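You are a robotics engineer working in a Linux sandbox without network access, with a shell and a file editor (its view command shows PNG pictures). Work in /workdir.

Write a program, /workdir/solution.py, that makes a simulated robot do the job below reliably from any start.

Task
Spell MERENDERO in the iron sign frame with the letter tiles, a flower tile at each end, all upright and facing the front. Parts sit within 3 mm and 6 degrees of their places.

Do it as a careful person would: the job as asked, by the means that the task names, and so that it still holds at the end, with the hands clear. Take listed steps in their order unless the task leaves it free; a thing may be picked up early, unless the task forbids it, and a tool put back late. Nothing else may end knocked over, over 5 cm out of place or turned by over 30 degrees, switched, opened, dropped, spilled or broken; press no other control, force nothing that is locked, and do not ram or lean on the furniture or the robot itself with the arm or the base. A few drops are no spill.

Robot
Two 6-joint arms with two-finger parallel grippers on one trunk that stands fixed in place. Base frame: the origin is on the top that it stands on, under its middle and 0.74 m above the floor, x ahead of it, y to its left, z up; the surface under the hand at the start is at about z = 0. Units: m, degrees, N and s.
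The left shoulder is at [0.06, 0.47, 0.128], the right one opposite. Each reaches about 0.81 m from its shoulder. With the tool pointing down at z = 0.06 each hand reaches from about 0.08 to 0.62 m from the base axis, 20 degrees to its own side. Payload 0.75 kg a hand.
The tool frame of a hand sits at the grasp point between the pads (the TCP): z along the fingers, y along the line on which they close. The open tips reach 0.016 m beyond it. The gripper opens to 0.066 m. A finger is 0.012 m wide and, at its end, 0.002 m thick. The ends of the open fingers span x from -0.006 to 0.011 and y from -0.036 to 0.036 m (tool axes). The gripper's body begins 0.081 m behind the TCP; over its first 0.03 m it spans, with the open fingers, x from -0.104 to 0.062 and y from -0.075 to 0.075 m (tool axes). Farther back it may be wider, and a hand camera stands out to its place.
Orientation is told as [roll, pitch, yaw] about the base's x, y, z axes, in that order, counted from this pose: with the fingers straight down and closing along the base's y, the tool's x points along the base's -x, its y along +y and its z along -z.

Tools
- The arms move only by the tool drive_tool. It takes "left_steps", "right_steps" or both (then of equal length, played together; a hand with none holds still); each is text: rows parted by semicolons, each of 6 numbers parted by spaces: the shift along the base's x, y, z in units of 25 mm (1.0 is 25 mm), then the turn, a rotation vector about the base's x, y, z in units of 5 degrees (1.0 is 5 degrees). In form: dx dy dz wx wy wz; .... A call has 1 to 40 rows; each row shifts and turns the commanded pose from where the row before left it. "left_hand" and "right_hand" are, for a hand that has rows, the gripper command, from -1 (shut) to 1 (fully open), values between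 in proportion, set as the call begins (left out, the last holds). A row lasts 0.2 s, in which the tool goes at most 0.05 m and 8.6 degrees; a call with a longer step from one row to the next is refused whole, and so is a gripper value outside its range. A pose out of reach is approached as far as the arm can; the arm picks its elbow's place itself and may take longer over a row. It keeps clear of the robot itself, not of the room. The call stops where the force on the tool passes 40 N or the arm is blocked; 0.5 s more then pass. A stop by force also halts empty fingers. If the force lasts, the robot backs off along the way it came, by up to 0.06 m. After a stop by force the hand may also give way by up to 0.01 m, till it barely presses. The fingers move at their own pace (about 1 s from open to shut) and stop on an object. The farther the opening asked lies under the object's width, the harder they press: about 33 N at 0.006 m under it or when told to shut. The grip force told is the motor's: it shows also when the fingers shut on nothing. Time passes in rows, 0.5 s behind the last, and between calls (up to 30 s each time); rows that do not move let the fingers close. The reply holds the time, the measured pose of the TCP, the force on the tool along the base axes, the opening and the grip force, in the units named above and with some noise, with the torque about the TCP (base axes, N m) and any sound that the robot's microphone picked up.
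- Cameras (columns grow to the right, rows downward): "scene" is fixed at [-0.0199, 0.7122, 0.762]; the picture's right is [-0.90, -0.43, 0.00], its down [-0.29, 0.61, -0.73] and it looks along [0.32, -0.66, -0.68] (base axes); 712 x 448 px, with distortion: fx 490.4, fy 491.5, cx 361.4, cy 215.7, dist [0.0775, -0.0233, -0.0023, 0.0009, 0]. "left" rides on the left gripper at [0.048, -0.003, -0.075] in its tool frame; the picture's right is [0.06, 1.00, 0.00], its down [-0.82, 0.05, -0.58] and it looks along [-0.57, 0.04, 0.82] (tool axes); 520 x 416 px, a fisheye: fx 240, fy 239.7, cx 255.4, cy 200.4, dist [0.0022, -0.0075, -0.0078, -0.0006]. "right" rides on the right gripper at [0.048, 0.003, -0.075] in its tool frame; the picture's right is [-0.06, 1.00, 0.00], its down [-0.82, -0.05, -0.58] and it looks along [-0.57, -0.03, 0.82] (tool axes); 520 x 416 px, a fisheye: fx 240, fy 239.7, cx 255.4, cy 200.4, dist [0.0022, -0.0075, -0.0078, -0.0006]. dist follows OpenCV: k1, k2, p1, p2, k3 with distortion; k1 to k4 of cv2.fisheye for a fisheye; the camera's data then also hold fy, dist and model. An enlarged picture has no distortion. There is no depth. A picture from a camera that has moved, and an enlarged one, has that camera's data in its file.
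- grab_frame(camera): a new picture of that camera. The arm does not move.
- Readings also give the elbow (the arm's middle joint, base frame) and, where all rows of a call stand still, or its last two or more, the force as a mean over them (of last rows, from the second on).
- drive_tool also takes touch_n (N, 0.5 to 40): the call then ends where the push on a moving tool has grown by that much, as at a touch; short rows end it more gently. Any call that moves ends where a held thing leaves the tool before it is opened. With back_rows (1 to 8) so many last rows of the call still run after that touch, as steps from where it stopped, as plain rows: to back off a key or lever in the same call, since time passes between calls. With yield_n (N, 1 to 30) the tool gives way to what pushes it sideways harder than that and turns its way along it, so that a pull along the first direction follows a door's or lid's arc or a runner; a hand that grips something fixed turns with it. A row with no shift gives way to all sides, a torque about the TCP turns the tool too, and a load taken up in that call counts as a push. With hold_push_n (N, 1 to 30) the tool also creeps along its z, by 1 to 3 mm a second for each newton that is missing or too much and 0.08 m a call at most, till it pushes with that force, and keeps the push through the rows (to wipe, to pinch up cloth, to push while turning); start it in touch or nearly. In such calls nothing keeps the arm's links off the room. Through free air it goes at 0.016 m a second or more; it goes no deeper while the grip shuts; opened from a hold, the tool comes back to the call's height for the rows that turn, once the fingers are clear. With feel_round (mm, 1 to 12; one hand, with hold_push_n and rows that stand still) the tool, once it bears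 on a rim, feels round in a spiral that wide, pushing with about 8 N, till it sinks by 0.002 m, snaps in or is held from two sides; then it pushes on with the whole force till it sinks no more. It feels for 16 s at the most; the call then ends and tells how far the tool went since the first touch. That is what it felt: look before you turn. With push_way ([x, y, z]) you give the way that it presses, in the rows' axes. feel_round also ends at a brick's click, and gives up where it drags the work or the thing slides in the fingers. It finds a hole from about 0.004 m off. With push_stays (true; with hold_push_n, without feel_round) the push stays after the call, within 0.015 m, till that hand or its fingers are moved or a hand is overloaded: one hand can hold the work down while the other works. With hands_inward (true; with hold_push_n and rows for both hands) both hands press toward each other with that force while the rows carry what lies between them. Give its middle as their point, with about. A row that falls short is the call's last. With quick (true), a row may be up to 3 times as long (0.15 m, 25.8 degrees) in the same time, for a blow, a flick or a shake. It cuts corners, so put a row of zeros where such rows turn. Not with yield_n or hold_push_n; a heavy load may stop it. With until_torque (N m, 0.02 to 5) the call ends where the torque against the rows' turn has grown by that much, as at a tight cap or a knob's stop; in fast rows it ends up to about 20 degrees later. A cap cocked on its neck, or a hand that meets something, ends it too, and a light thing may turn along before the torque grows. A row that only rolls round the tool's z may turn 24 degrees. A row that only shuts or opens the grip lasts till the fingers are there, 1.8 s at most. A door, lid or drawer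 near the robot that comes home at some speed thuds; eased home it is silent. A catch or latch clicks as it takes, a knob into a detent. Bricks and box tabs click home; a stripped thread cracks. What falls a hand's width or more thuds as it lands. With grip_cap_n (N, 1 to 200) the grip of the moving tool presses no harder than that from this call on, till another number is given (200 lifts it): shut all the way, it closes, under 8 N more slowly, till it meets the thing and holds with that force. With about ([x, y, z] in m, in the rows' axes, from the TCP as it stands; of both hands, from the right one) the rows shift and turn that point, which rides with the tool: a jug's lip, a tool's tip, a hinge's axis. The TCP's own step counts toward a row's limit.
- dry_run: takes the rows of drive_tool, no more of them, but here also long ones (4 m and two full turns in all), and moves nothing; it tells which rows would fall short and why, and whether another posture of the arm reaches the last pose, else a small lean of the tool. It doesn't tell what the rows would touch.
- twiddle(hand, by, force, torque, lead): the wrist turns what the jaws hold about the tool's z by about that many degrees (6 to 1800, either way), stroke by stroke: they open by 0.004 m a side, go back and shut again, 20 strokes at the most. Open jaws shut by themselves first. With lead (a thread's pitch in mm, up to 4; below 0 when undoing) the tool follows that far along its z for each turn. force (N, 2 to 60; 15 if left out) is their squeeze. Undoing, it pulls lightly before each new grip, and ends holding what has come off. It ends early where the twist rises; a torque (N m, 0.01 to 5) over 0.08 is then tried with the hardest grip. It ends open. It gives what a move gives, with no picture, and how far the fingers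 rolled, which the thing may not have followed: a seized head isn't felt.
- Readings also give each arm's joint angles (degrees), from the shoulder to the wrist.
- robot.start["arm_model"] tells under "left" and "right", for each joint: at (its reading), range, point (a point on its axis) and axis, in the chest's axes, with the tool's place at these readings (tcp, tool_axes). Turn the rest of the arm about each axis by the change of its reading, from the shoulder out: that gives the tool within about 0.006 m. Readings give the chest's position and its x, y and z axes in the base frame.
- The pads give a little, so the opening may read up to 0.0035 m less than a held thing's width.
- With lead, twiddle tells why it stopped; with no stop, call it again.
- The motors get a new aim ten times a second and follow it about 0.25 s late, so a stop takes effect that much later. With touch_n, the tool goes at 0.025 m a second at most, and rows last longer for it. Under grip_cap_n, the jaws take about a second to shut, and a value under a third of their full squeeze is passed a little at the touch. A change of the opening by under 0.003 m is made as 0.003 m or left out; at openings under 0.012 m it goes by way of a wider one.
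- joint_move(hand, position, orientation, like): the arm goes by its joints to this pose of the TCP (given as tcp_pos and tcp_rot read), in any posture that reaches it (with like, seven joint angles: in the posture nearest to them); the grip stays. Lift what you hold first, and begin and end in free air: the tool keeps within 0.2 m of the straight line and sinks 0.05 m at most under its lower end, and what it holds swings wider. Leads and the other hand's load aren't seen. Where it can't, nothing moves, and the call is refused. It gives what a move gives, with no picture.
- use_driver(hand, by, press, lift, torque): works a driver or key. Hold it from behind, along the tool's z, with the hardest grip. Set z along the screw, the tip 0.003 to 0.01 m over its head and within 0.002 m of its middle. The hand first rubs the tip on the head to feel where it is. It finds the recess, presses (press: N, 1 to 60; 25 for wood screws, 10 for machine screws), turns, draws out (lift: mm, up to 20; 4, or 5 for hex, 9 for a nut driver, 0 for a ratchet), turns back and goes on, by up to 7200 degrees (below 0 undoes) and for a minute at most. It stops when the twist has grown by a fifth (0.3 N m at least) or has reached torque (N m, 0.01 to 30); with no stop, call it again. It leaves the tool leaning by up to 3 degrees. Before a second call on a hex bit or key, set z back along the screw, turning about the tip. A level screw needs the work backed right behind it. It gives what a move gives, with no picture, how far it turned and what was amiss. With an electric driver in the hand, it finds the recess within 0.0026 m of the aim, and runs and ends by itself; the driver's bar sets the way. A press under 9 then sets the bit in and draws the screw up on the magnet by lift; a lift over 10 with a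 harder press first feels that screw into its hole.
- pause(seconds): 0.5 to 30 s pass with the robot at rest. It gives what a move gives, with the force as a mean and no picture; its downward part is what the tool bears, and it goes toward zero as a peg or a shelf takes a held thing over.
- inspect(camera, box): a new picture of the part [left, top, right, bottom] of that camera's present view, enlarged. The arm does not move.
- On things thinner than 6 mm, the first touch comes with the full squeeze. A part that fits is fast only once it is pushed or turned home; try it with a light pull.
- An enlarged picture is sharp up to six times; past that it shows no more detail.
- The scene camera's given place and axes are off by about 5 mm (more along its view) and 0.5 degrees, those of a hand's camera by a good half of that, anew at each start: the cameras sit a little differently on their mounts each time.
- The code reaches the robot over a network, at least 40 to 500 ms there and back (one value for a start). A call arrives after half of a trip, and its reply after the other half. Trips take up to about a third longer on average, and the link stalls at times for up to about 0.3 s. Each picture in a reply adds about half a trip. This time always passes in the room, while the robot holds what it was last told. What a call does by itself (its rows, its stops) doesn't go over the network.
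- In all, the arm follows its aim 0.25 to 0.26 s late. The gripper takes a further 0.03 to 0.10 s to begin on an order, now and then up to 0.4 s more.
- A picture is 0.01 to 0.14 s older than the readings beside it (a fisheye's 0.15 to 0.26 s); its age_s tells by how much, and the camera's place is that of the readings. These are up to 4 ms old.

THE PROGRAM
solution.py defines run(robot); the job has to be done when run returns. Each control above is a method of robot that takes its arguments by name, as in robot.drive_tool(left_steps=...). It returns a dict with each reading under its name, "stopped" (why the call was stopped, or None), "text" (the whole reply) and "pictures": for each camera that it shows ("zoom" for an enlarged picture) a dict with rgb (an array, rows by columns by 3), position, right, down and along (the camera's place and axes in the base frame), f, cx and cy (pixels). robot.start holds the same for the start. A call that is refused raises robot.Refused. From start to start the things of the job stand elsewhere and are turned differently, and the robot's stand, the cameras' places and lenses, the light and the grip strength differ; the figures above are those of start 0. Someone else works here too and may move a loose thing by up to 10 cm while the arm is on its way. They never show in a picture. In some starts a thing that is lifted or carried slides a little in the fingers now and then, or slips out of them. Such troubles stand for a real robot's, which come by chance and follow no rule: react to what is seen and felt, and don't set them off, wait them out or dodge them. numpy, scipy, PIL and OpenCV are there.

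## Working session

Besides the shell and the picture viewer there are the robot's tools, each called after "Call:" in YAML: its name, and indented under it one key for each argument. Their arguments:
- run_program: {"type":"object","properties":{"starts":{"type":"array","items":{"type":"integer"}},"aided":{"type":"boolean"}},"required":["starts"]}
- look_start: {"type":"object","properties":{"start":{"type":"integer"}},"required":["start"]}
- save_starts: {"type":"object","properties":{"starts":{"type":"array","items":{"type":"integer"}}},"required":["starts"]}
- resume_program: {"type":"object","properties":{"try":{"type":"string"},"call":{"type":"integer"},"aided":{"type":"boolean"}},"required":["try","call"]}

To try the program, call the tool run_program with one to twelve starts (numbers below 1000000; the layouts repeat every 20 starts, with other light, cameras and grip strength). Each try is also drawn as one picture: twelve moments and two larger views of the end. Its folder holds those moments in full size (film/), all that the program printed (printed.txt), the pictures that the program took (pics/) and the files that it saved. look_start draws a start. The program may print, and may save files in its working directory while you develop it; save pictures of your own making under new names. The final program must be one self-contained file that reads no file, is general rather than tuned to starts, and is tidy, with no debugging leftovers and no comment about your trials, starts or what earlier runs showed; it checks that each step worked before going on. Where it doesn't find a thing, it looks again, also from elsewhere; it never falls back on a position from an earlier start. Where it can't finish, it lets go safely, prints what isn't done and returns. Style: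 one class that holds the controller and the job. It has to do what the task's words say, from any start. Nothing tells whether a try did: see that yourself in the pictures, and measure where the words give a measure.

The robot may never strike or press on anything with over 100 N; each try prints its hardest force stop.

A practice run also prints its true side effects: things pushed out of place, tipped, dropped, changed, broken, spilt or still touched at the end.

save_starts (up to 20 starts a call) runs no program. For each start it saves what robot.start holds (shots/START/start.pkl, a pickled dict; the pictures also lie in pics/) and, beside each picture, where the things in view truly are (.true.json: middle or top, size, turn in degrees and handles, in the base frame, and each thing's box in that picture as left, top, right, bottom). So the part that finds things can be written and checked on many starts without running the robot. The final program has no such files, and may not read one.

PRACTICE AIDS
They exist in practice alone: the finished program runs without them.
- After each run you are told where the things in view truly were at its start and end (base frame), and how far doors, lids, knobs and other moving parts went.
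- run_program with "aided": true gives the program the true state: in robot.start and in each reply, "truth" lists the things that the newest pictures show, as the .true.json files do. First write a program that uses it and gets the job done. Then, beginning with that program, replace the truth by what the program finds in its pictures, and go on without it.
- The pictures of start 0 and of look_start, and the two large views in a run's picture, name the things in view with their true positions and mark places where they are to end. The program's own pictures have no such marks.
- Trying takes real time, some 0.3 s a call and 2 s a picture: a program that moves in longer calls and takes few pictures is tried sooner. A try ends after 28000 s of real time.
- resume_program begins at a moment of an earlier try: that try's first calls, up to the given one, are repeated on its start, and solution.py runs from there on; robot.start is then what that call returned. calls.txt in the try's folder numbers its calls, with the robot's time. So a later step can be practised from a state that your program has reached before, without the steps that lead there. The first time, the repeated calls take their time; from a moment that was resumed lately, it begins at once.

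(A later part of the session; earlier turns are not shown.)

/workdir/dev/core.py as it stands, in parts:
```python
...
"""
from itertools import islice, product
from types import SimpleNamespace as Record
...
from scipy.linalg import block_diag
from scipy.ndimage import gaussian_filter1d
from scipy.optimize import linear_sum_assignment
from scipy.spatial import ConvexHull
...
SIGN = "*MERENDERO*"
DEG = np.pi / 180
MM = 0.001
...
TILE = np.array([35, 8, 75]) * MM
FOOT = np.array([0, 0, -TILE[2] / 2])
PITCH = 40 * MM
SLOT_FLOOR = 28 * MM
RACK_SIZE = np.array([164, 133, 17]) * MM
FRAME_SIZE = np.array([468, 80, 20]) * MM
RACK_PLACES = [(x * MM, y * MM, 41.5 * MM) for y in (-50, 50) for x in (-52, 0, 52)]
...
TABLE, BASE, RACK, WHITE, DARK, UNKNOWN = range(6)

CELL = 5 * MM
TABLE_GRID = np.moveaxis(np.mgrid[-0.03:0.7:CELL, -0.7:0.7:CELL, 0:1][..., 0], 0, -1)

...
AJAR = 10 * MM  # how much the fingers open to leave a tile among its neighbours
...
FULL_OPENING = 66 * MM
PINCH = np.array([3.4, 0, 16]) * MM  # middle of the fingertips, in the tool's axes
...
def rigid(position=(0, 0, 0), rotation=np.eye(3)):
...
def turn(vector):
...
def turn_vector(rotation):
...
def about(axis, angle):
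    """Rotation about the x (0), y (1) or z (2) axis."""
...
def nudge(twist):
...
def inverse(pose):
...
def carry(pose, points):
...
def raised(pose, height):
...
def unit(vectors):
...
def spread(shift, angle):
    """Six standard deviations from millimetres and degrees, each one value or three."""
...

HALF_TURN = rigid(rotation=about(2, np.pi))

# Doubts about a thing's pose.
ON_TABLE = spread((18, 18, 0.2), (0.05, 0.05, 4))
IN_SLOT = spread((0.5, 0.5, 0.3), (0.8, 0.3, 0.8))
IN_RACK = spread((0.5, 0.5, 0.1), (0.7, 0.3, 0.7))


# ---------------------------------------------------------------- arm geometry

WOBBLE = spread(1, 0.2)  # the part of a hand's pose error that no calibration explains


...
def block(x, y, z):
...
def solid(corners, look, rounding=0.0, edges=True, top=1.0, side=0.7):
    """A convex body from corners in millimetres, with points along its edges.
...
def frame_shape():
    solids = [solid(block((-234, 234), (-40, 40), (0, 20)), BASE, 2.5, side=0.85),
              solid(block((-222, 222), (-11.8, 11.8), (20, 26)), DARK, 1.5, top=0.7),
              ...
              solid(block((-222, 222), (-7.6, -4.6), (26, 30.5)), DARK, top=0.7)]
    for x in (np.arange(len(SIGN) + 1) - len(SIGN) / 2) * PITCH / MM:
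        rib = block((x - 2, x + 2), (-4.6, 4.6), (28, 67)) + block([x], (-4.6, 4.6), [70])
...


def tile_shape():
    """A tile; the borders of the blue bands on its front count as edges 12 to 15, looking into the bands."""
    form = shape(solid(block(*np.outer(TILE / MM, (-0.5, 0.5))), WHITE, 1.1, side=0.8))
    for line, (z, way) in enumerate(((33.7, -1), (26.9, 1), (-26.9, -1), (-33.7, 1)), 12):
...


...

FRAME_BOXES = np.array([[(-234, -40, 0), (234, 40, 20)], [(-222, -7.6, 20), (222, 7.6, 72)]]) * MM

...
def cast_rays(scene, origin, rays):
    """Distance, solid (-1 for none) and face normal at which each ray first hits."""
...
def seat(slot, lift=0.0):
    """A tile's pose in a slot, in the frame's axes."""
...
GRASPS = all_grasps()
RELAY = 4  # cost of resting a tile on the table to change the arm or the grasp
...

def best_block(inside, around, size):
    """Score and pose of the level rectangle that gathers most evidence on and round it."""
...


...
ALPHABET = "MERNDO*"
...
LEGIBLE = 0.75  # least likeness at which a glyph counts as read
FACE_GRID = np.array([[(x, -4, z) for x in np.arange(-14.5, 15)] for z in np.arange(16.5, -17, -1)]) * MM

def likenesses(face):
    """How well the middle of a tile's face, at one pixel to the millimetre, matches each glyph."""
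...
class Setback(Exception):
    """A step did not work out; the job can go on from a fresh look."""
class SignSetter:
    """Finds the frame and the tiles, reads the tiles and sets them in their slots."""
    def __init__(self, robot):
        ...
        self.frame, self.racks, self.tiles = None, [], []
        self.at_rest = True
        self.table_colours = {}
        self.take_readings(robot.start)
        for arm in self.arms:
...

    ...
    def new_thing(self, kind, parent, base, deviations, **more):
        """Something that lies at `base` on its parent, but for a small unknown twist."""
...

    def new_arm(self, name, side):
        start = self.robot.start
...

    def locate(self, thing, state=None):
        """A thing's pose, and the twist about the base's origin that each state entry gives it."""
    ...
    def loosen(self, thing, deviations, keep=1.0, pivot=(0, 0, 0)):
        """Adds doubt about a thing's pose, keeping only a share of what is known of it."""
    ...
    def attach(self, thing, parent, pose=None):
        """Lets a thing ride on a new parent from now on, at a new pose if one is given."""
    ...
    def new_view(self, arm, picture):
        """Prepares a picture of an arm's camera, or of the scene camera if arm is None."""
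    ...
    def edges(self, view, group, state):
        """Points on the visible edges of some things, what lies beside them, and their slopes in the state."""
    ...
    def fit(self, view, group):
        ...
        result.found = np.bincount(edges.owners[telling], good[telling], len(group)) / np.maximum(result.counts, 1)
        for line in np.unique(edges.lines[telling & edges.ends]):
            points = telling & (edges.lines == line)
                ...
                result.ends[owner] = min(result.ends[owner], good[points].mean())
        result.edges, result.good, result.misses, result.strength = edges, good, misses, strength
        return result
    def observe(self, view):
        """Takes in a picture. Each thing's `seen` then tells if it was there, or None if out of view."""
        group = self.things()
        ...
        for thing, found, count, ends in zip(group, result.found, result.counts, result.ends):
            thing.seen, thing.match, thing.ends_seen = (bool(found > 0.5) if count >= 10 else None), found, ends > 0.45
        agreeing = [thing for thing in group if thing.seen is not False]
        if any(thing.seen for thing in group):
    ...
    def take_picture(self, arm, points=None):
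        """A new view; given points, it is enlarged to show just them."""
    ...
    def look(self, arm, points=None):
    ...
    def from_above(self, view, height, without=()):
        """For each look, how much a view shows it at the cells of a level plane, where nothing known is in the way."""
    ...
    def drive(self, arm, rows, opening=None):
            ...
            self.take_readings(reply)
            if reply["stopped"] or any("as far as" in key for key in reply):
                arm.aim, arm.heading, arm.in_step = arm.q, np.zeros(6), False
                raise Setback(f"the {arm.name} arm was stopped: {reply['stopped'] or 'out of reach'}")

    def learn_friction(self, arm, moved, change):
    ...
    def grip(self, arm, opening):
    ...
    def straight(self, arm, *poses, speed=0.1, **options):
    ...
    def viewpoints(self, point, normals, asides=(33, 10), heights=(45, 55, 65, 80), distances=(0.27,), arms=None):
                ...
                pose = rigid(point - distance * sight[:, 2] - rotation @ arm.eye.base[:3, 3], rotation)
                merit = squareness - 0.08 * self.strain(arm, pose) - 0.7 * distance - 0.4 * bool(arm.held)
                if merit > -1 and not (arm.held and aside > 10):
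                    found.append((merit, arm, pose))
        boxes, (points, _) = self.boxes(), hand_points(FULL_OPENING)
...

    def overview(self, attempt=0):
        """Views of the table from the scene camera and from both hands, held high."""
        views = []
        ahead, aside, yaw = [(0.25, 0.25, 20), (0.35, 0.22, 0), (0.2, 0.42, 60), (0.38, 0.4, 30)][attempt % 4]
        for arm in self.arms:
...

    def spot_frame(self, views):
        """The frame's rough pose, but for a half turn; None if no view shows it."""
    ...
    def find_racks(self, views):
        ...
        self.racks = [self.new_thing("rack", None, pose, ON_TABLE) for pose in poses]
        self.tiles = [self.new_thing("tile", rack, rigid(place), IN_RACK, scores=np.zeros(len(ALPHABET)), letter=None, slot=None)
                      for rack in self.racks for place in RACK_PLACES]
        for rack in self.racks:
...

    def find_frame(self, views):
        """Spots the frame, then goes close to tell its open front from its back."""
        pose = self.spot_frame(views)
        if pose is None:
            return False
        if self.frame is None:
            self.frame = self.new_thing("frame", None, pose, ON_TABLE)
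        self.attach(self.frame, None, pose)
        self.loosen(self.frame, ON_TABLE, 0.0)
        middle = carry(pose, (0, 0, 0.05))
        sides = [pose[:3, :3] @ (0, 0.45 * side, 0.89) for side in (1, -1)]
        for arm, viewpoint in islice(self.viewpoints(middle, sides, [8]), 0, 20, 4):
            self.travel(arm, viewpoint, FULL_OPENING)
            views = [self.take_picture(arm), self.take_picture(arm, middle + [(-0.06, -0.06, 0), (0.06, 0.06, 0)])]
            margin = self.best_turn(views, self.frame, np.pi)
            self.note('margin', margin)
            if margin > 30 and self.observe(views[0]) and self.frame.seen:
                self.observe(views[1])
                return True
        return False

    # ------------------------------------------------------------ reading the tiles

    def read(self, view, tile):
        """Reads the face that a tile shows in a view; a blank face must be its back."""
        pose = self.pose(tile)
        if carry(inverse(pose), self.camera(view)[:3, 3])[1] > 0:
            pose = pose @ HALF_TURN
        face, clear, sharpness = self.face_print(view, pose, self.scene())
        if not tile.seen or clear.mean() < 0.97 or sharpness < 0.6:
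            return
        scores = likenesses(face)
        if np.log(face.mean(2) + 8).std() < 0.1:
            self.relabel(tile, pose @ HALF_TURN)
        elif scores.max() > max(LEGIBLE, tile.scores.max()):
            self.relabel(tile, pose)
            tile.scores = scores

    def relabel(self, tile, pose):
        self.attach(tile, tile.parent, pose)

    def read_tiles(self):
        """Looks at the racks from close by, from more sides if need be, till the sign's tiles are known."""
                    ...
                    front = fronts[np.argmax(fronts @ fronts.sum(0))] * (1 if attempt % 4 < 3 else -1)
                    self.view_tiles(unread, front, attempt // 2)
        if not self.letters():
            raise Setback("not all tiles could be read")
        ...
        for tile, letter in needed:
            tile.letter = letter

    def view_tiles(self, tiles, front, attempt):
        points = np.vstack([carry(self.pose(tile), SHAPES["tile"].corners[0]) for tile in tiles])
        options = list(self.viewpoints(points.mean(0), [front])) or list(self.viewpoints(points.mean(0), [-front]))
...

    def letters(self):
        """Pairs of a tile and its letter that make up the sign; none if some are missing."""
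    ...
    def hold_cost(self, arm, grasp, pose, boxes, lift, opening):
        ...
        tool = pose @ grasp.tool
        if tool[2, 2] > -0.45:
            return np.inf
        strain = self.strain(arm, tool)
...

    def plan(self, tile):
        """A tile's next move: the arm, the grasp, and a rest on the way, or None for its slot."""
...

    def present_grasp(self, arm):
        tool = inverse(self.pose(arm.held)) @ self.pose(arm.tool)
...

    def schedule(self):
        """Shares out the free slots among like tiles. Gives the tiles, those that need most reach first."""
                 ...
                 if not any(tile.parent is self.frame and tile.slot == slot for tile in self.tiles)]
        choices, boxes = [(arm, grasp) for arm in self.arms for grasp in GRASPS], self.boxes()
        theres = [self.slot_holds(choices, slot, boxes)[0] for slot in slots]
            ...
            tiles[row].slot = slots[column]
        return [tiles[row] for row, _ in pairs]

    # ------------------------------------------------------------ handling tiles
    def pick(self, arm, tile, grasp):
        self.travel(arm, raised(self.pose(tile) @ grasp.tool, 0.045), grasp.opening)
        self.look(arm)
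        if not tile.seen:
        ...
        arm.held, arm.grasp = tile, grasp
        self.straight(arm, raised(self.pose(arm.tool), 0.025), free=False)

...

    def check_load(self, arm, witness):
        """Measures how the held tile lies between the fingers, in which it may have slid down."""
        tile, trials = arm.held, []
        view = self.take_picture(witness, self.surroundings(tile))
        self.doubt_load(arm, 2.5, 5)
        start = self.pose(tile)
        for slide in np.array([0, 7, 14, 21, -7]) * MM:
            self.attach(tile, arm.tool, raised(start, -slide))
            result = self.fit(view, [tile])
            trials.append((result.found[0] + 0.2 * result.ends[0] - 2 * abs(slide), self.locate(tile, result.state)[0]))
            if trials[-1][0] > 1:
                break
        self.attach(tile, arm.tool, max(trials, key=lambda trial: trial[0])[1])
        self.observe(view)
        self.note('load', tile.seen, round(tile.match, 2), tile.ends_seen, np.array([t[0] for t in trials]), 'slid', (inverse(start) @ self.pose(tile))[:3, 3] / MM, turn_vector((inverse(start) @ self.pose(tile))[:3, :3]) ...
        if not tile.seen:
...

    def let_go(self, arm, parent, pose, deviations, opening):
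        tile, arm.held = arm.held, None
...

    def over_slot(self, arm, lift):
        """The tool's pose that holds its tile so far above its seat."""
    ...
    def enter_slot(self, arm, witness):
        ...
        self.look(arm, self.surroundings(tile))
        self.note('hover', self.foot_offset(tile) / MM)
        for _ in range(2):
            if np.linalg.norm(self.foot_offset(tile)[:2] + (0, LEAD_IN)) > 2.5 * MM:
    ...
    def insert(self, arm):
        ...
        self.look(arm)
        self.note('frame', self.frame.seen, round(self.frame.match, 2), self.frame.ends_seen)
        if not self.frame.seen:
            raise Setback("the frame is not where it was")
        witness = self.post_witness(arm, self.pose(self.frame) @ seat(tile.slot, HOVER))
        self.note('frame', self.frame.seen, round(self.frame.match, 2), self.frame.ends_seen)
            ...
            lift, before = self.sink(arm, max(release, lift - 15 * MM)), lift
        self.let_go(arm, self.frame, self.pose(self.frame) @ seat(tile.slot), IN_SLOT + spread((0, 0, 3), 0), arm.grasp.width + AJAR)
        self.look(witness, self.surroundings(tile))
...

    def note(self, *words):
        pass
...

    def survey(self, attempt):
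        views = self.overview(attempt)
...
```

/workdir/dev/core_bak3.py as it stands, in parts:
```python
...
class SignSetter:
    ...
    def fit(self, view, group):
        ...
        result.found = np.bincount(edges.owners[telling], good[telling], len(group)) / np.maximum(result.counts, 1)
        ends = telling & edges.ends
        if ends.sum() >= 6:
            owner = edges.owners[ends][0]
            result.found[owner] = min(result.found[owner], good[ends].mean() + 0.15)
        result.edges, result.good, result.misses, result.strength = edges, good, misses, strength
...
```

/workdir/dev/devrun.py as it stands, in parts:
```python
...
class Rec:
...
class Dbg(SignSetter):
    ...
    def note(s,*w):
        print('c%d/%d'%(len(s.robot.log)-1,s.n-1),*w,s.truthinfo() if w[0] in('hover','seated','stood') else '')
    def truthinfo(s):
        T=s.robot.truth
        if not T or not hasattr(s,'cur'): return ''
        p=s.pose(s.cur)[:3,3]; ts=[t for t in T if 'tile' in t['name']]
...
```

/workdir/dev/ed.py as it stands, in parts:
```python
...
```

```bash
cd /workdir/dev; cat > edit5.py <<'EOF'
from ed import Ed
e=Ed()
e.rep("FRAME_SIZE = np.array([468, 80, 20]) * MM","FRAME_SIZE = np.array([468, 80, 22]) * MM")
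e.between("    solids = [solid(block((-234, 234), (-40, 40), (0, 20)), BASE","    for x in (np.arange(len(SIGN) + 1)",'''    solids = [solid(block((-233.3, 233.3), (-39.3, 39.3), (0, 22)), BASE, 3.5, side=0.85),
              solid(block((-222, 222), (-11.8, 11.8), (22, 28)), DARK, 1.5, top=0.7),
              solid(block((-220, 220), (-4.6, 4.6), (27, 28.1)), DARK, edges=False, top=0.35),
              solid(block((-222, 222), (4.6, 7.6), (28, 72)), DARK, 1),
              solid(block((-222, 222), (-7.6, -4.6), (28, 31.3)), DARK, top=0.7)]
''')
e.rep("FRAME_BOXES = np.array([[(-234, -40, 0), (234, 40, 20)], [(-222, -7.6, 20), (222, 7.6, 72)]]) * MM",
"FRAME_BOXES = np.array([[(-234, -40, 0), (234, 40, 22)], [(-222, -12, 22), (222, 12, 28)],\n                        [(-222, -7.6, 28), (222, 7.6, 72)]]) * MM")
e.rep("from scipy.optimize import linear_sum_assignment","from scipy.optimize import least_squares, linear_sum_assignment")
e.rep("HALF_TURN = rigid(rotation=about(2, np.pi))\n","HALF_TURN = rigid(rotation=about(2, np.pi))\nUPENDED = rigid(rotation=about(1, np.pi))\n")
e.rep("IN_RACK = spread(","STRAY = spread(2, 4)\nIN_RACK = spread(")
e.rep("FOOT = np.array([0, 0, -TILE[2] / 2])\n","FOOT = np.array([0, 0, -TILE[2] / 2])\nCORNERS = np.array(list(product((-0.5, 0.5), repeat=3))) * TILE\n")
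e.s=e.s.replace('SHAPES["tile"].corners[0]','CORNERS')
e.rep("solid(block(*np.outer(TILE / MM, (-0.5, 0.5))), WHITE","solid(CORNERS / MM, WHITE")
e.between("        for line in np.unique(edges.lines[telling & edges.ends]):","        result.edges, result.good",'''        ends = telling & edges.ends
        result.ends = (np.bincount(edges.owners[ends], good[ends], len(group)) + 2) / (
            np.bincount(edges.owners[ends], minlength=len(group)) + 2)
''')
e.rep('''            thing.seen, thing.match, thing.ends_seen = (bool(found > 0.5) if count >= 10 else None), found, ends > 0.45
''','''            thing.seen, thing.match, thing.ends = (bool(found > 0.5) if count >= 10 else None), found, ends
            thing.confirmed = bool(thing.seen and ends > 0.5)
''')
e.rep('''        """Takes in a picture. Each thing's `seen` then tells if it was there, or None if out of view."""''',
'''        """Takes in a picture. Each thing's `seen` then tells if it was there, or is None if it was out of
        view; `confirmed` tells that its ends were in place too."""''')
e.s=e.s.replace("tile.ends_seen","round(tile.ends, 2)").replace("self.frame.ends_seen","round(self.frame.ends, 2)")
e.rep('''def best_block(''','''def outline_poses(outlines, random):
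    """Poses of a tile that fill its outlines in several views, the best first.

    An outline is a camera's pose and points of the tile on the plane z = 1 of that camera.
    """
    ways = np.array([(np.cos(angle), np.sin(angle)) for angle in np.arange(0, 360, 15) * DEG]).T
    extents = [(inverse(camera), (points @ ways).max(0)) for camera, points in outlines]
    rays = [unit(camera[:3, :3] @ np.r_[points.mean(0), 1]) for camera, points in outlines]
    across = [np.eye(3) - np.outer(ray, ray) for ray in rays]
    middle = np.linalg.solve(sum(across), sum(part @ camera[:3, 3] for part, (camera, _) in zip(across, outlines)))

    def misses(twist, start):
        corners, excess = carry(start @ nudge(twist), CORNERS), []
        for to_camera, extent in extents:
            local = carry(to_camera, corners)
            excess += list(((local[:, :2] / local[:, 2:] @ ways).max(0) - extent) * local[0, 2])
        partly_hidden = np.maximum(excess, 0) / 2
        return np.r_[excess - partly_hidden, 3 * np.minimum(corners[:, 2], 0)] / MM

    fits = []
    for rotation in Rotation.from_quat(random.normal(size=(30, 4))).as_matrix():
        start = rigid(middle, rotation)
        fit = least_squares(misses, np.zeros(6), loss="soft_l1", x_scale=spread(1, 2), max_nfev=40, args=(start,))
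        fits.append((fit.cost, start @ nudge(fit.x)))
    poses = []
    for _, pose in sorted(fits, key=lambda entry: entry[0]):
        if all(cdist(carry(pose, CORNERS), carry(other, CORNERS)).min(1).max() > 4 * MM for other in poses):
            poses.append(pose)
    return poses


def best_block(''')
e.rep('''        self.at_rest = True
        self.table_colours = {}
''','''        self.facing_known = self.tiles_read = False
        self.failures = 0  # setbacks since a tile was last set
        self.at_rest = True
        self.table_colours = {}
''')
e.rep('''    def new_arm(self, name, side):''','''    def new_tile(self, parent, base, deviations):
        return self.new_thing("tile", parent, base, deviations, scores=np.zeros(len(ALPHABET)), letter=None, slot=None)

    def new_arm(self, name, side):''')
e.rep('''        self.tiles = [self.new_thing("tile", rack, rigid(place), IN_RACK, scores=np.zeros(len(ALPHABET)), letter=None, slot=None)
                      for rack in self.racks for place in RACK_PLACES]''','''        self.tiles = [self.new_tile(rack, rigid(place), IN_RACK) for rack in self.racks for place in RACK_PLACES]''')
e.rep('''            if reply["stopped"] or any("as far as" in key for key in reply):
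                arm.aim, arm.heading, arm.in_step = arm.q, np.zeros(6), False
                raise Setback(f"the {arm.name} arm was stopped: {reply['stopped'] or 'out of reach'}")
''','''            trouble = reply["stopped"] or any("as far as" in key for key in reply) and "out of reach"
            if arm.held and arm.width < 3 * MM:
                self.forget(arm.held)
                arm.held, trouble = None, "a tile slipped out of its fingers"
            if trouble:
                arm.aim, arm.heading, arm.in_step = arm.q, np.zeros(6), False
                raise Setback(f"the {arm.name} arm stopped: {trouble}")
''')
e.rep("- 0.7 * distance - 0.4 * bool(arm.held)\n","- 0.7 * distance - 0.4 * bool(arm.held)\n                merit += 0.06 * self.failures * self.random.random()\n")
e.between("    def find_frame(self, views):","    # ------------------------------------------------------------ reading the tiles",'''    def find_frame(self, views):
        """Spots the frame and goes close to it; the first time, also to tell its open front from its back."""
        pose = self.spot_frame(views)
        if pose is None:
            return False
        self.frame = self.frame or self.new_thing("frame", None, pose, ON_TABLE)
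        self.attach(self.frame, None, pose if pose[:3, 0] @ self.pose(self.frame)[:3, 0] > 0 else pose @ HALF_TURN)
        self.loosen(self.frame, ON_TABLE, 0.0)
        middle = carry(pose, (0, 0, 0.05))
        sides = [pose[:3, :3] @ (0, 0.45 * side, 0.89) for side in (1, -1)]
        for arm, viewpoint in islice(self.viewpoints(middle, sides, [8]), 0, 20, 4):
            self.travel(arm, viewpoint, FULL_OPENING)
            views = [self.take_picture(arm), self.take_picture(arm, middle + [(-0.06, -0.06, 0), (0.06, 0.06, 0)])]
            margin = np.inf if self.facing_known else self.best_turn(views, self.frame, np.pi)
            self.note('margin', margin)
            if margin > 30 and self.observe(views[0]) and self.frame.confirmed:
                self.observe(views[1])
                self.facing_known = True
                return True
        return False

    def forget(self, tile):
        self.tiles = [other for other in self.tiles if other is not tile]

    def check_tiles(self):
        """Looks at every tile that is not in a hand, and forgets those that are not where they were."""
        unchecked = [tile for tile in self.tiles if not any(arm.held is tile for arm in self.arms)]
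        while unchecked:
            tile, pose = unchecked[0], self.pose(unchecked[0])
            for attempt in range(3):
                near = [other for other in unchecked if np.linalg.norm(self.pose(other)[:3, 3] - pose[:3, 3]) < 0.15]
                self.view_tiles(near, [pose[:3, 1], -pose[:3, 1]], attempt)
                self.note('check', [(other.letter, other.seen, round(other.match, 2), round(other.ends, 2)) for other in near])
                unchecked = [other for other in unchecked if not other.confirmed]
                if tile.confirmed:
                    break
            else:
                self.forget(unchecked.pop(0))

    def white_spots(self, views):
        """Places where the views show white that no known tile explains, the plainest first."""
        white = sum(cv2.blur(self.from_above(view, 0.01)[WHITE], (5, 5)) for view in views)
        white[TABLE_GRID[..., 0] > TABLE_DEPTH] = 0
        spots = []
        while white.max() > 0.3 and len(spots) < 4:
            spots.append(TABLE_GRID[np.unravel_index(white.argmax(), white.shape)] + (0, 0, 0.02))
            white[np.linalg.norm(TABLE_GRID - spots[-1], axis=-1) < 0.07] = 0
        return spots

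    def white_outline(self, view):
        """The outline of the largest white patch in an enlarged view that no known tile explains."""
        camera, scene, picture = self.camera(view), self.scene(), view.picture
        white = view.shares[WHITE, ::2, ::2] > 0.5
        rows, columns = 2 * np.indices(white.shape)
        points = np.dstack([columns - picture["cx"], rows - picture["cy"]]) / picture["f"]
        rays = unit(np.dstack([points, np.ones(white.shape)])) @ camera[:3, :3].T
        looks = scene.looks[cast_rays(scene, camera[:3, 3], rays.reshape(-1, 3))[1]].reshape(white.shape)
        white &= ~binary_dilation(np.isin(looks, (WHITE, UNKNOWN)), iterations=3)
        patches = label(binary_closing(binary_opening(white, iterations=2), iterations=3))[0]
        sizes = np.bincount(patches[patches > 0], minlength=1)
        return [(camera, points[patches == sizes.argmax()])] if sizes.max() > 150 else []

    def find_stray(self, spot):
        """Looks at a spot from three sides for a tile that has fallen or been moved there."""
        outlines, first = [], self.random.uniform(0, 2 * np.pi)
        for bearing in first + np.array([0, 120, 240]) * DEG:
            for arm, viewpoint in islice(self.viewpoints(spot, [about(2, bearing) @ (0.6, 0, 0.8)], [10]), 1):
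                self.travel(arm, viewpoint, FULL_OPENING)
                self.look(arm)
                view = self.look(arm, spot + block((-0.07, 0.07), (-0.07, 0.07), [0]))
                outlines += self.white_outline(view)
        if len(outlines) < 2:
            return
        poses = outline_poses(outlines, self.random)[:6]
        tile = self.new_tile(None, poses[0], STRAY)
        self.tiles.append(tile)
        self.best_pose(view, tile, poses, 0.03 * np.arange(len(poses)))
        self.observe(view)
        self.note('stray', len(outlines), tile.seen, round(tile.match, 2), self.pose(tile)[:3, 3] / MM, self.pose(tile)[2, :3])
        self.identify(tile)
        if not tile.confirmed:
            self.forget(tile)
            return
        self.settle_on_table(tile)
        for slot in self.free_slots():
            offset = inverse(self.pose(self.frame) @ seat(slot)) @ self.pose(tile)
            if SIGN[slot] == tile.letter and np.abs(carry(offset, CORNERS) - CORNERS).max() < 2.5 * MM:
                self.take_as_seated(tile, slot)

    def settle_on_table(self, tile):
        """If a tile lies or stands on the table, makes it do so exactly."""
        pose = self.pose(tile)
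        axis = np.abs(pose[2, :3]).argmax()
        if abs(pose[2, axis]) > np.cos(5 * DEG) and abs(pose[2, 3] - TILE[axis] / 2) < 3 * MM:
            levelled = turn(np.cross(pose[:3, axis], (0, 0, np.sign(pose[2, axis])))) @ pose[:3, :3]
            self.attach(tile, None, rigid(np.r_[pose[:2, 3], TILE[axis] / 2], levelled))
            self.loosen(tile, on_table(self.pose(tile)), 0.0)

''')
e.rep("from scipy.ndimage import gaussian_filter1d","from scipy.ndimage import binary_closing, binary_dilation, binary_opening, gaussian_filter1d, label")
e.rep("CELL = 5 * MM\n","TABLE_DEPTH = 0.63\nCELL = 5 * MM\n")
e.rep('''

# ---------------------------------------------------------------- arm geometry
''','''

def on_table(pose):
    """Doubts about a tile that has been put on the table at this pose."""
    upright = np.abs(pose[2, :3])
    return spread(1.5 - 1.4 * upright, 0.2 + 1.5 * upright)


# ---------------------------------------------------------------- arm geometry
''')
e.rep('''    def spot_frame(self, views):''','''    def best_pose(self, view, tile, poses, penalties):
        """Fits a tile to a view from each of some poses, till one fit is plainly right, and keeps the best."""
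        trials = []
        for pose, penalty in zip(poses, penalties):
            self.attach(tile, tile.parent, pose)
            result = self.fit(view, [tile])
            trials.append((result.found[0] + 0.2 * result.ends[0] - penalty, self.locate(tile, result.state)[0]))
            if trials[-1][0] > 1.05:
                break
        self.note('trials', np.array([t[0] for t in trials]))
        self.attach(tile, tile.parent, max(trials, key=lambda trial: trial[0])[1])

    def spot_frame(self, views):''')
e.between("    def check_load(self, arm, witness):","    def let_go(self",'''    def check_load(self, arm, witness):
        """Measures how the held tile lies between the fingers, in which it may have slid down."""
        tile, slides = arm.held, np.array([0, 7, 14, 21, -7]) * MM
        view = self.take_picture(witness, self.surroundings(tile))
        self.doubt_load(arm, 2.5, 5)
        start = self.pose(tile)
        self.best_pose(view, tile, [raised(self.pose(tile), -slide) for slide in slides], 2 * np.abs(slides))
        self.observe(view)
        self.note('load', tile.seen, round(tile.match, 2), round(tile.ends, 2), 'slid', (inverse(start) @ self.pose(tile))[:3, 3] / MM, turn_vector((inverse(start) @ self.pose(tile))[:3, :3])[1:2] / DEG)
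        if not tile.seen:
            raise Setback("the held tile was not seen")

''')
e.between("        scores = likenesses(face)\n","    def read_tiles(self):",'''        scores, upended = likenesses(face), likenesses(face[::-1, ::-1]) - UPENDED_HANDICAP
        if upended.max() > scores.max():
            scores, pose = upended, pose @ UPENDED
        if np.log(face.mean(2) + 8).std() < 0.1:
            self.attach(tile, tile.parent, pose @ HALF_TURN)
        elif scores.max() > max(LEGIBLE, tile.scores.max()):
            self.attach(tile, tile.parent, pose)
            tile.scores = scores

''')
e.rep("FACE_GRID = ","UPENDED_HANDICAP = np.array([1 if letter in \"O*\" else 0.02 for letter in ALPHABET])  # these two read either way up\nFACE_GRID = ")
e.rep("                    self.view_tiles(unread, front, attempt // 2)\n","                    view = self.view_tiles(unread, [front, -0.4 * front], attempt // 2)\n                    for tile in unread:\n                        self.read(view, tile)\n")
e.rep("            tile.letter = letter\n","            tile.letter = letter\n        self.tiles_read = True\n")
e.between("    def view_tiles(self, tiles, front, attempt):","    def letters(self):",'''    def view_tiles(self, tiles, normals, attempt):
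        """A close view of some tiles from along one of the normals; each attempt is from another place."""
        points = np.vstack([carry(self.pose(tile), CORNERS) for tile in tiles])
        options = list(islice(self.viewpoints(points.mean(0), normals), 1 + 7 * attempt))
        if not options:
            raise Setback("there is no place from which to look at a tile")
        self.travel(*options[-1], FULL_OPENING)
        self.look(options[-1][0])
        return self.look(options[-1][0], points)

    def identify(self, tile):
        """Reads a tile that was found astray, unless it lies on its face."""
        if self.pose(tile)[2, 2] < 0:
            self.attach(tile, tile.parent, self.pose(tile) @ UPENDED)
        missing = Counter(SIGN) - Counter(other.letter for other in self.tiles)
        for attempt in range(3):
            front = -self.pose(tile)[:3, 1]
            self.read(self.view_tiles([tile], [front, -0.4 * front], attempt), tile)
            self.note('identify', tile.seen, round(tile.match, 2), round(tile.ends, 2), tile.scores, self.pose(tile)[2, :3])
            if tile.scores.max() > LEGIBLE and ALPHABET[tile.scores.argmax()] in missing:
                tile.letter = ALPHABET[tile.scores.argmax()]
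            if tile.confirmed and (tile.letter or self.pose(tile)[2, 1] > 0.3):
                return

''')
e.rep("from itertools import islice","from collections import Counter\nfrom itertools import islice")
e.rep("        if tool[2, 2] > -0.45:\n","        if tool[2, 2] > -0.45 or abs(tool[2, 1]) > 0.6:\n")
e.between("    def plan(self, tile):","    def present_grasp(self, arm):",'''    def rests(self, boxes, tips):
        """Poses on the table for a tile that is tipped by one of these angles, each with its cost."""
        return [(rigid(spot + (0, 0, TILE[1 if tip else 2] / 2), about(2, yaw * DEG) @ about(0, tip * DEG)), RELAY + rank / 2)
                for rank, spot in enumerate(self.free_spots(boxes)) for tip in tips for yaw in range(0, 360, 30)]

    def plan(self, tile):
        """A tile's next move: the arm, the grasp, and a rest on the way, or None for its slot.

        A tile that has not been read is first stood up. Gives None where there is no way.
        """
        boxes = self.boxes(without=tile)
        choices = [(arm, grasp) for arm in self.arms for grasp in GRASPS]
        fresh = len(choices)
        holders = [(arm, self.present_grasp(arm)) for arm in self.arms if arm.held is tile]
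        here = np.r_[np.full(fresh, np.inf), 0] if holders else self.holds(choices, self.pose(tile), boxes)
        here += 0.5 * self.failures * self.random.random(len(here))
        choices += holders
        direct = self.slot_holds(choices, tile.slot if tile.letter else self.free_slots()[0], boxes)[0]
        costs, goals, rests = direct + (0 if tile.letter else np.inf), [None] * len(choices), []
        for stage, tips in enumerate(([0], [90, -90], [], [])):
            if min(here + costs) < RELAY + 18 * stage ** 0.5 or np.inf in (min(here), min(direct)):
                break
            rests += [(pose, penalty, self.holds(choices, pose, boxes)) for pose, penalty in self.rests(boxes, tips)]
            onward = np.minimum(costs, direct)[:fresh]
            for pose, penalty, holds in rests:
                totals = holds + penalty + min(holds[:fresh] + onward) + (0 if tile.letter else 20 * abs(pose[2, 1]))
                for k in np.flatnonzero(totals < costs):
                    costs[k], goals[k] = totals[k], pose
        best = np.argmin(here + costs)
        return (*choices[best], goals[best]) if here[best] + costs[best] < np.inf else None

''')
e.between("    def schedule(self):","        choices, boxes = [(arm",'''    def free_slots(self):
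        return sorted(set(range(len(SIGN))) - {tile.slot for tile in self.tiles if tile.parent is self.frame})

    def schedule(self):
        """Shares out the free slots among like tiles. Gives the tiles in the order in which to set them:
        a held one, those that are out of their racks, then those that need most reach."""
        tiles, slots = [tile for tile in self.tiles if tile.letter and tile.parent is not self.frame], self.free_slots()
''')
e.rep("        return [tiles[row] for row, _ in pairs]\n","        return sorted([tiles[row] for row, _ in pairs], key=lambda tile: [\"hand\", None, \"rack\"].index(tile.parent and tile.parent.kind))\n")
e.rep('''        self.travel(arm, raised(self.pose(tile) @ grasp.tool, 0.045), grasp.opening)
''','''        tool = self.pose(tile) @ grasp.tool
        way_out = unit((0, 0, 1) - tool[2, 1] * tool[:3, 1])
        self.travel(arm, rigid(0.045 * way_out) @ tool, grasp.opening)
''')
e.rep("self.straight(arm, raised(self.pose(arm.tool), 0.025), free=False)","self.straight(arm, rigid(0.025 * way_out) @ self.pose(arm.tool), free=False)")
e.between("    def let_go(self","    def over_slot(self",'''    def let_go(self, arm, opening):
        arm.held = None
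        self.grip(arm, opening)
        self.straight(arm, raised(self.pose(arm.tool), 0.05))

    def lower(self, arm, pose):
        """Lowers the held tile onto the table and lets it go."""
        tile = arm.held
        self.straight(arm, self.carrying(arm, raised(pose, 0.008)))
        self.settle(arm, self.carrying(arm, raised(pose, 0.008)), PINCH, 4 * MM)
        self.straight(arm, self.carrying(arm, raised(pose, -2.5 * MM)), speed=0.03, free=False)
        self.note('down', (self.pose(tile)[:3, 3] - pose[:3, 3]) / MM, turn_vector(pose[:3, :3].T @ self.pose(tile)[:3, :3]) / DEG)
        self.attach(tile, None, rigid(np.r_[self.pose(tile)[:2, 3], pose[2, 3]], pose[:3, :3]))
        self.loosen(tile, on_table(pose), 0.0)
        self.let_go(arm, arm.grasp.opening)

    def put_down(self, arm, pose):
        """Rests the held tile on the table."""
        tile = arm.held
        self.travel(arm, self.carrying(arm, raised(pose, 0.04)))
        self.look(arm)
        witness = self.post_witness(arm, pose)
        self.check_load(arm, witness)
        self.lower(arm, pose)
        self.look(witness, self.surroundings(tile))
        self.note('stood', tile.seen, round(tile.match, 2), round(tile.ends, 2))
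        if not tile.seen:
            raise Setback("a tile did not stay where it was rested")

    def unload(self, arm):
        """Sets the held tile down on a free spot, without the help of the other arm."""
        boxes, choice = self.boxes(without=arm.held), [(arm, self.present_grasp(arm))]
        pose, _ = min(self.rests(boxes, (0, 90, -90)), key=lambda rest: rest[1] + self.holds(choice, rest[0], boxes)[0])
        self.travel(arm, self.carrying(arm, raised(pose, 0.04)))
        self.lower(arm, pose)

''')
e.rep('''        self.note('hover', self.foot_offset(tile) / MM)
''','''        self.note('hover', self.foot_offset(tile) / MM, round(self.frame.match, 2))
        self.check_frame()
''')
e.rep('''        if not self.frame.seen:
            raise Setback("the frame is not where it was")
''','''        self.check_frame()
''')
e.rep('''round(self.frame.ends, 2))
        self.check_load(arm, witness)''','''round(self.frame.ends, 2))
        self.check_frame()
        self.check_load(arm, witness)''')
e.rep('''    def over_slot(self, arm, lift):''','''    def check_frame(self):
        if self.frame.seen is False:
            raise Setback("the frame is not where it was")

    def take_as_seated(self, tile, slot, doubts=IN_SLOT):
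        tile.slot = slot
        self.attach(tile, self.frame, self.pose(self.frame) @ seat(slot))
        self.loosen(tile, doubts, 0.0)

    def over_slot(self, arm, lift):''')
e.between("        self.let_go(arm, self.frame, self.pose(self.frame) @ seat(tile.slot), IN_SLOT","    def note(self",'''        self.take_as_seated(tile, tile.slot, IN_SLOT + spread((0, 0, 2), 0))
        self.let_go(arm, arm.grasp.width + AJAR)
        self.look(witness, self.surroundings(tile))
        self.note('seated', tile.seen, round(tile.match, 2), round(tile.ends, 2), self.foot_offset(tile) / MM)
        height = self.foot_offset(tile)[2]
        self.take_as_seated(tile, tile.slot)
        if not tile.confirmed or height > 2.5 * MM:
            raise Setback("a tile was not seen to sit in its slot")
        self.failures = 0

''')
e.between("    def survey(self, attempt):",None,'''    def survey(self):
        """Finds the things; later, makes sure of where they are and finds those that have gone astray."""
        views = self.overview()
        if not self.tiles_read and not self.find_racks(views):
            raise Setback("the racks were not found")
        if not self.find_frame(views):
            raise Setback("the frame was not found")
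        if not self.tiles_read:
            self.read_tiles()
            return
        for arm in self.arms:
            if arm.held and self.failures > 1:
                self.unload(arm)
        self.check_tiles()
        if len(self.tiles) < len(SIGN):
            for spot in self.white_spots(self.overview()):
                if len(self.tiles) < len(SIGN):
                    self.find_stray(spot)

    def move_tile(self, tile):
        """Takes a tile one step toward its slot; tells if there was a way to do so."""
        move = self.plan(tile)
        if move is None:
            return False
        arm, grasp, rest = move
        self.note('MOVE', tile.letter, tile.slot, arm.name, [k for k, g in enumerate(GRASPS) if g is grasp], rest is None)
        if arm.other.held:
            self.unload(arm.other)
        if arm.held is None:
            self.pick(arm, tile, grasp)
        if rest is None:
            self.insert(arm)
        else:
            self.put_down(arm, rest)
        return True

    def set_tiles(self):
        for tile in self.tiles:
            if tile.letter is None and self.move_tile(tile):
                self.identify(tile)
        for tile in self.schedule():
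            for _ in range(6):
                if tile.parent is self.frame or not self.move_tile(tile):
                    break
        if self.free_slots():
            raise Setback("some tiles were not found, or could not be brought to their slots")

    def finish(self):
        """Sets down what is still held and draws the hands clear."""
        for arm in self.arms * 2:
            try:
                if arm.held:
                    self.unload(arm)
                self.park(arm)
            except (Setback, self.robot.Refused) as setback:
                print(f"While clearing up, {setback}.")

    def run(self):
        """Works till a fresh look finds the sign complete, or till too many setbacks come in a row."""
        done = False
        for _ in range(25):
            try:
                self.survey()
                done = not self.free_slots()
                if not done:
                    self.set_tiles()
            except (Setback, self.robot.Refused) as setback:
                print(f"Setback: {setback}.")
                self.failures += 1
            if done or self.failures > 6:
                break
        self.finish()
        missing = ", ".join(f"{SIGN[slot]} in slot {slot + 1}" for slot in self.free_slots())
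        print("The sign is complete." if done else f"Not done: {missing or 'the last check of the sign'}.")
''')
e.rep("    def overview(self, attempt=0):","    def overview(self):")
e.rep("(0.38, 0.4, 30)][attempt % 4]","(0.38, 0.4, 30)][self.failures // 2 % 4]")
e.save()
EOF
python3 edit5.py; python3 -m pyflakes core.py 2>/dev/null; python3 -c "import core"; cat > t24.py <<'EOF'
from dbg import *
ims=[]
for n in range(20):
    st=pickle.load(open(f'../shots/{n}/start.pkl','rb')); S=SignSetter(Record(start=st)); V=[S.new_view(a,st['pictures'][a.name]) for a in S.arms]+[S.new_view(None,st['pictures']['scene'])]
    m=np.max([S.from_above(v,0) for v in V],0)
    ims.append((np.dstack([m[WHITE],m[TABLE]*.7+m[WHITE]*.3,m[RACK]*.6+m[BASE]*.4+m[WHITE]])[::-1,::-1].clip(0,1)*255).astype(np.uint8))
    ims[-1][len(m[0])-1-int((.63+.03)/CELL)]=(0,0,255)
mont(ims,'/workdir/pics/a.png',5,380)
EOF
python3 t24.py
```

```text
(no output)
```

View /workdir/pics/a.png

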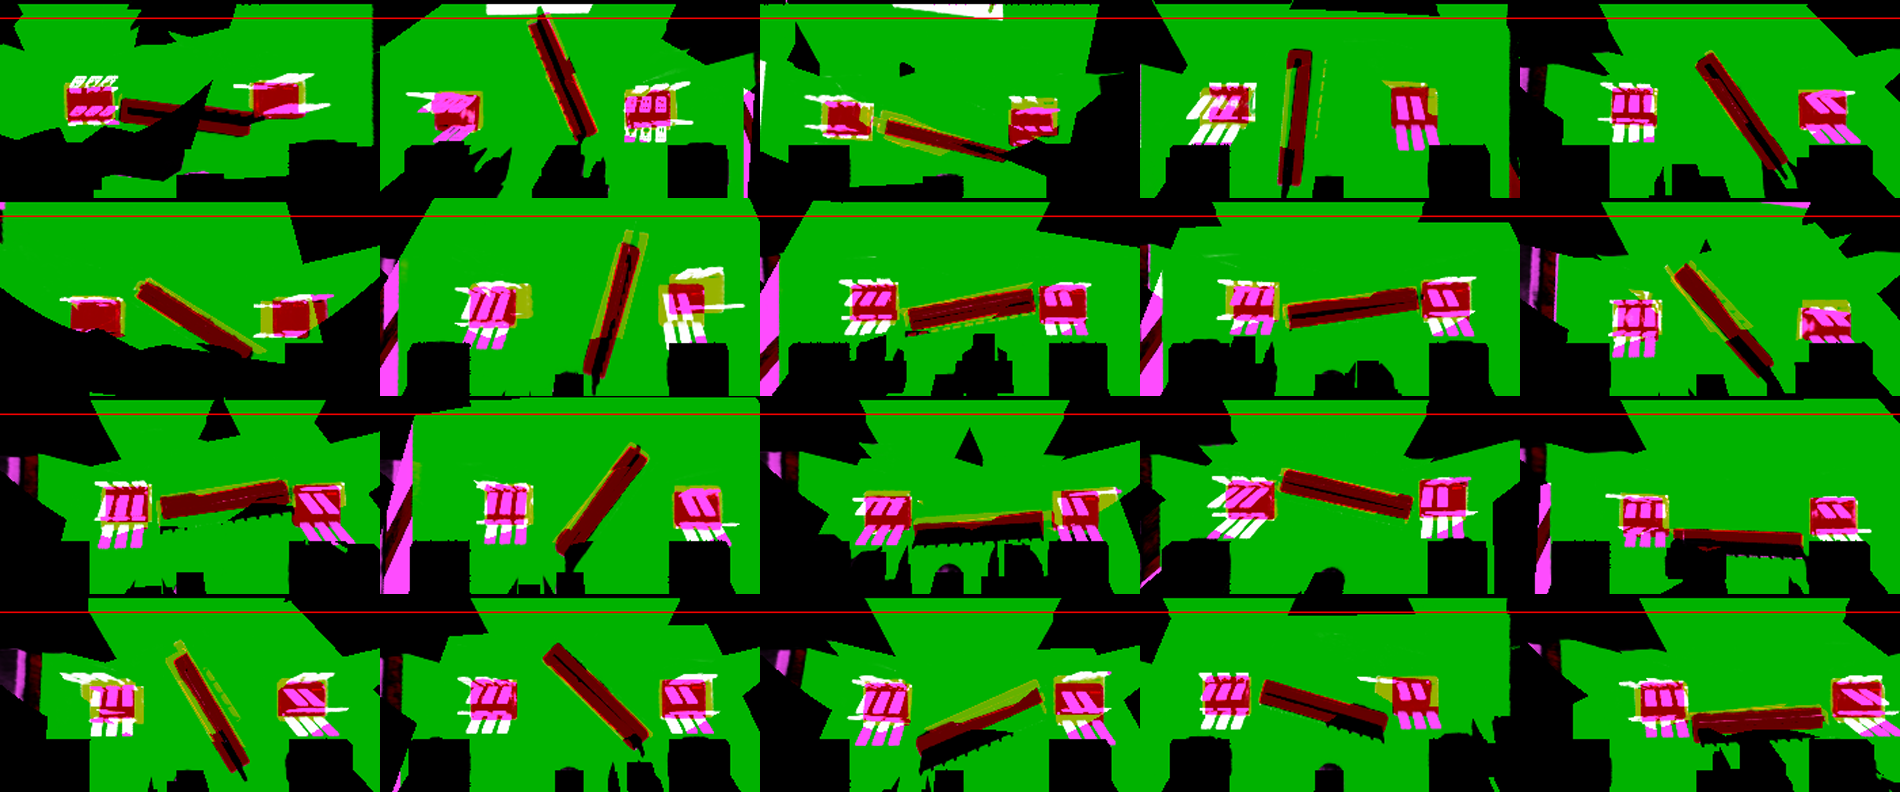

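```bash
cd /workdir/dev; python3 - <<'EOF'
from ed import Ed
e=Ed()
e.rep("TABLE_DEPTH = 0.63\n","")
e.rep('''        white = sum(cv2.blur(self.from_above(view, 0.01)[WHITE], (5, 5)) for view in views)
        white[TABLE_GRID[..., 0] > TABLE_DEPTH] = 0
''','''        shares = sum(self.from_above(view, 0.01) for view in views)
        table = cv2.convexHull(np.argwhere(binary_opening(shares[TABLE] > 0.6, iterations=2))[:, ::-1].astype(np.int32))
        table = cv2.fillConvexPoly(np.zeros(shares[0].shape, np.uint8), table, 1)
        white = cv2.blur(shares[WHITE] * binary_erosion(table, iterations=4), (5, 5))
''')
e.rep("from scipy.ndimage import binary_closing, binary_dilation, binary_opening, gaussian_filter1d, label","from scipy import ndimage")
for f in ("binary_closing","binary_dilation","binary_opening","binary_erosion","gaussian_filter1d"): e.s=e.s.replace(f+"(","ndimage."+f+"(")
e.rep("patches = label(","patches = ndimage.label(")
e.save()
e=Ed('/workdir/dev/devrun.py')
e.rep("if not T or not hasattr(s,'cur'): return ''","if not T or not hasattr(s,'cur'): return ''")
e.rep("in('hover','seated','stood')","in('hover','seated','stood','identify')")
e.s+='''    def identify(s,tile):
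        s.cur=tile; super().identify(tile)
    def drive(s,arm,rows,opening=None):
        try: super().drive(arm,rows,opening)
        except Setback: print('STOP',s.robot.log[-1][2]['text']); raise
'''
e.save()
EOF
cat > /workdir/solution.py <<'EOF'
import sys; sys.path.insert(0,'/workdir/dev')
from devrun import *
def run(robot):
    R=Rec(robot); S=Dbg(R); out=sys.stdout; sys.stdout=open('notes.txt','w',buffering=1)
    try: S.run()
    except Exception as e: traceback.print_exc(file=sys.stdout); print(repr(e),file=out)
    finally: R.save(); sys.stdout=out
    print(''.join(l for l in open('notes.txt') if l.startswith(('Setback','The sign','Not done','While'))))
EOF
python3 t11.py 2>&1 | tail -28 | cut -c1-170
```

```text
0 True []
1 True 122.49999999999996 True True True frame [-7.98  1.71  0.11] tiles [ 7.  8. 53.] 5.2s
2 True 36.999999999999986 True True True frame [  0.7   -3.35 179.1 ] tiles [ 1.  5. 56.] 5.0s
3 True 71.99999999999999 True True None frame [-1.62  3.55 -0.69] tiles [ 3.  5. 47.] 4.7s
4 True 17.5 True True True frame [-0.96  0.8  -0.58] tiles [ 1.  3. 52.] 5.4s
5 True 31.5 True True True frame [ 2.56 -1.4  -1.01] tiles [ 0.  6. 52.] 5.4s
6 True 20.49999999999997 True True True frame [2.38 6.49 0.05] tiles [ 6. 10. 46.] 5.3s
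7 True 95.5 True True True frame [ 0.81 -0.5   0.58] tiles [ 2.  5. 52.] 5.1s
8 True 34.0 True True True frame [ 1.64  2.46 -0.42] tiles [ 2.  3. 53.] 5.4s
9 True 81.00000000000003 True True True frame [ 0.75  3.94 -0.46] tiles [ 3.  5. 48.] 5.4s
10 True 0.0 True True True frame [  0.67   7.59 179.85] tiles [ 6.  9. 52.] 5.4s
11 True 24.5 True True True frame [ 1.93 -0.63 -0.  ] tiles [ 2.  4. 50.] 5.2s
12 True 34.5 True True True frame [-5.56  4.67  0.04] tiles [ 8.  9. 46.] 5.0s
13 True 43.0 True True True frame [ 2.37  2.3  -0.27] tiles [ 2.  3. 55.] 5.5s
14 True 45.50000000000003 True True None frame [ 1.55 -0.85  0.54] tiles [ 1.  4. 53.] 5.1s
15 True 74.5 True True True frame [-4.89  7.2   0.29] tiles [ 9. 10. 48.] 5.2s
16 True 67.0 True True True frame [-2.29  1.15  0.36] tiles [ 1.  2. 51.] 5.4s
17 True 12.0 True True True frame [ 0.61 -0.08 -0.48] tiles [ 1.  3. 52.] 4.9s
18 True 59.5 True True None frame [ 2.63 -0.76 -0.26] tiles [ 1.  4. 53.] 4.4s
19 True 50.50000000000003 True True True frame [2.5  3.7  0.71] tiles [ 1.  8. 54.] 5.0s
o0 True 18.5 True True True frame [  4.02  -2.56 179.17] tiles [ 3.  6. 49.] 5.3s
o1 True 182.5 True True True frame [-12.75   4.08  -0.38] tiles [12. 15. 54.] 5.3s
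o2 True 9.500000000000028 True True True frame [-1.94  2.37 -0.61] tiles [ 1.  6. 51.] 5.2s
o3 True 134.0 True True True frame [-1.22 -2.09 -0.29] tiles [ 1.  4. 53.] 5.4s
o4 True 50.0 True True True frame [ 2.91 -2.46 -0.22] tiles [ 3.  5. 51.] 5.4s
o6 True 29.49999999999997 True True True frame [ 3.92  8.12 -0.06] tiles [ 9. 10. 45.] 5.4s
```

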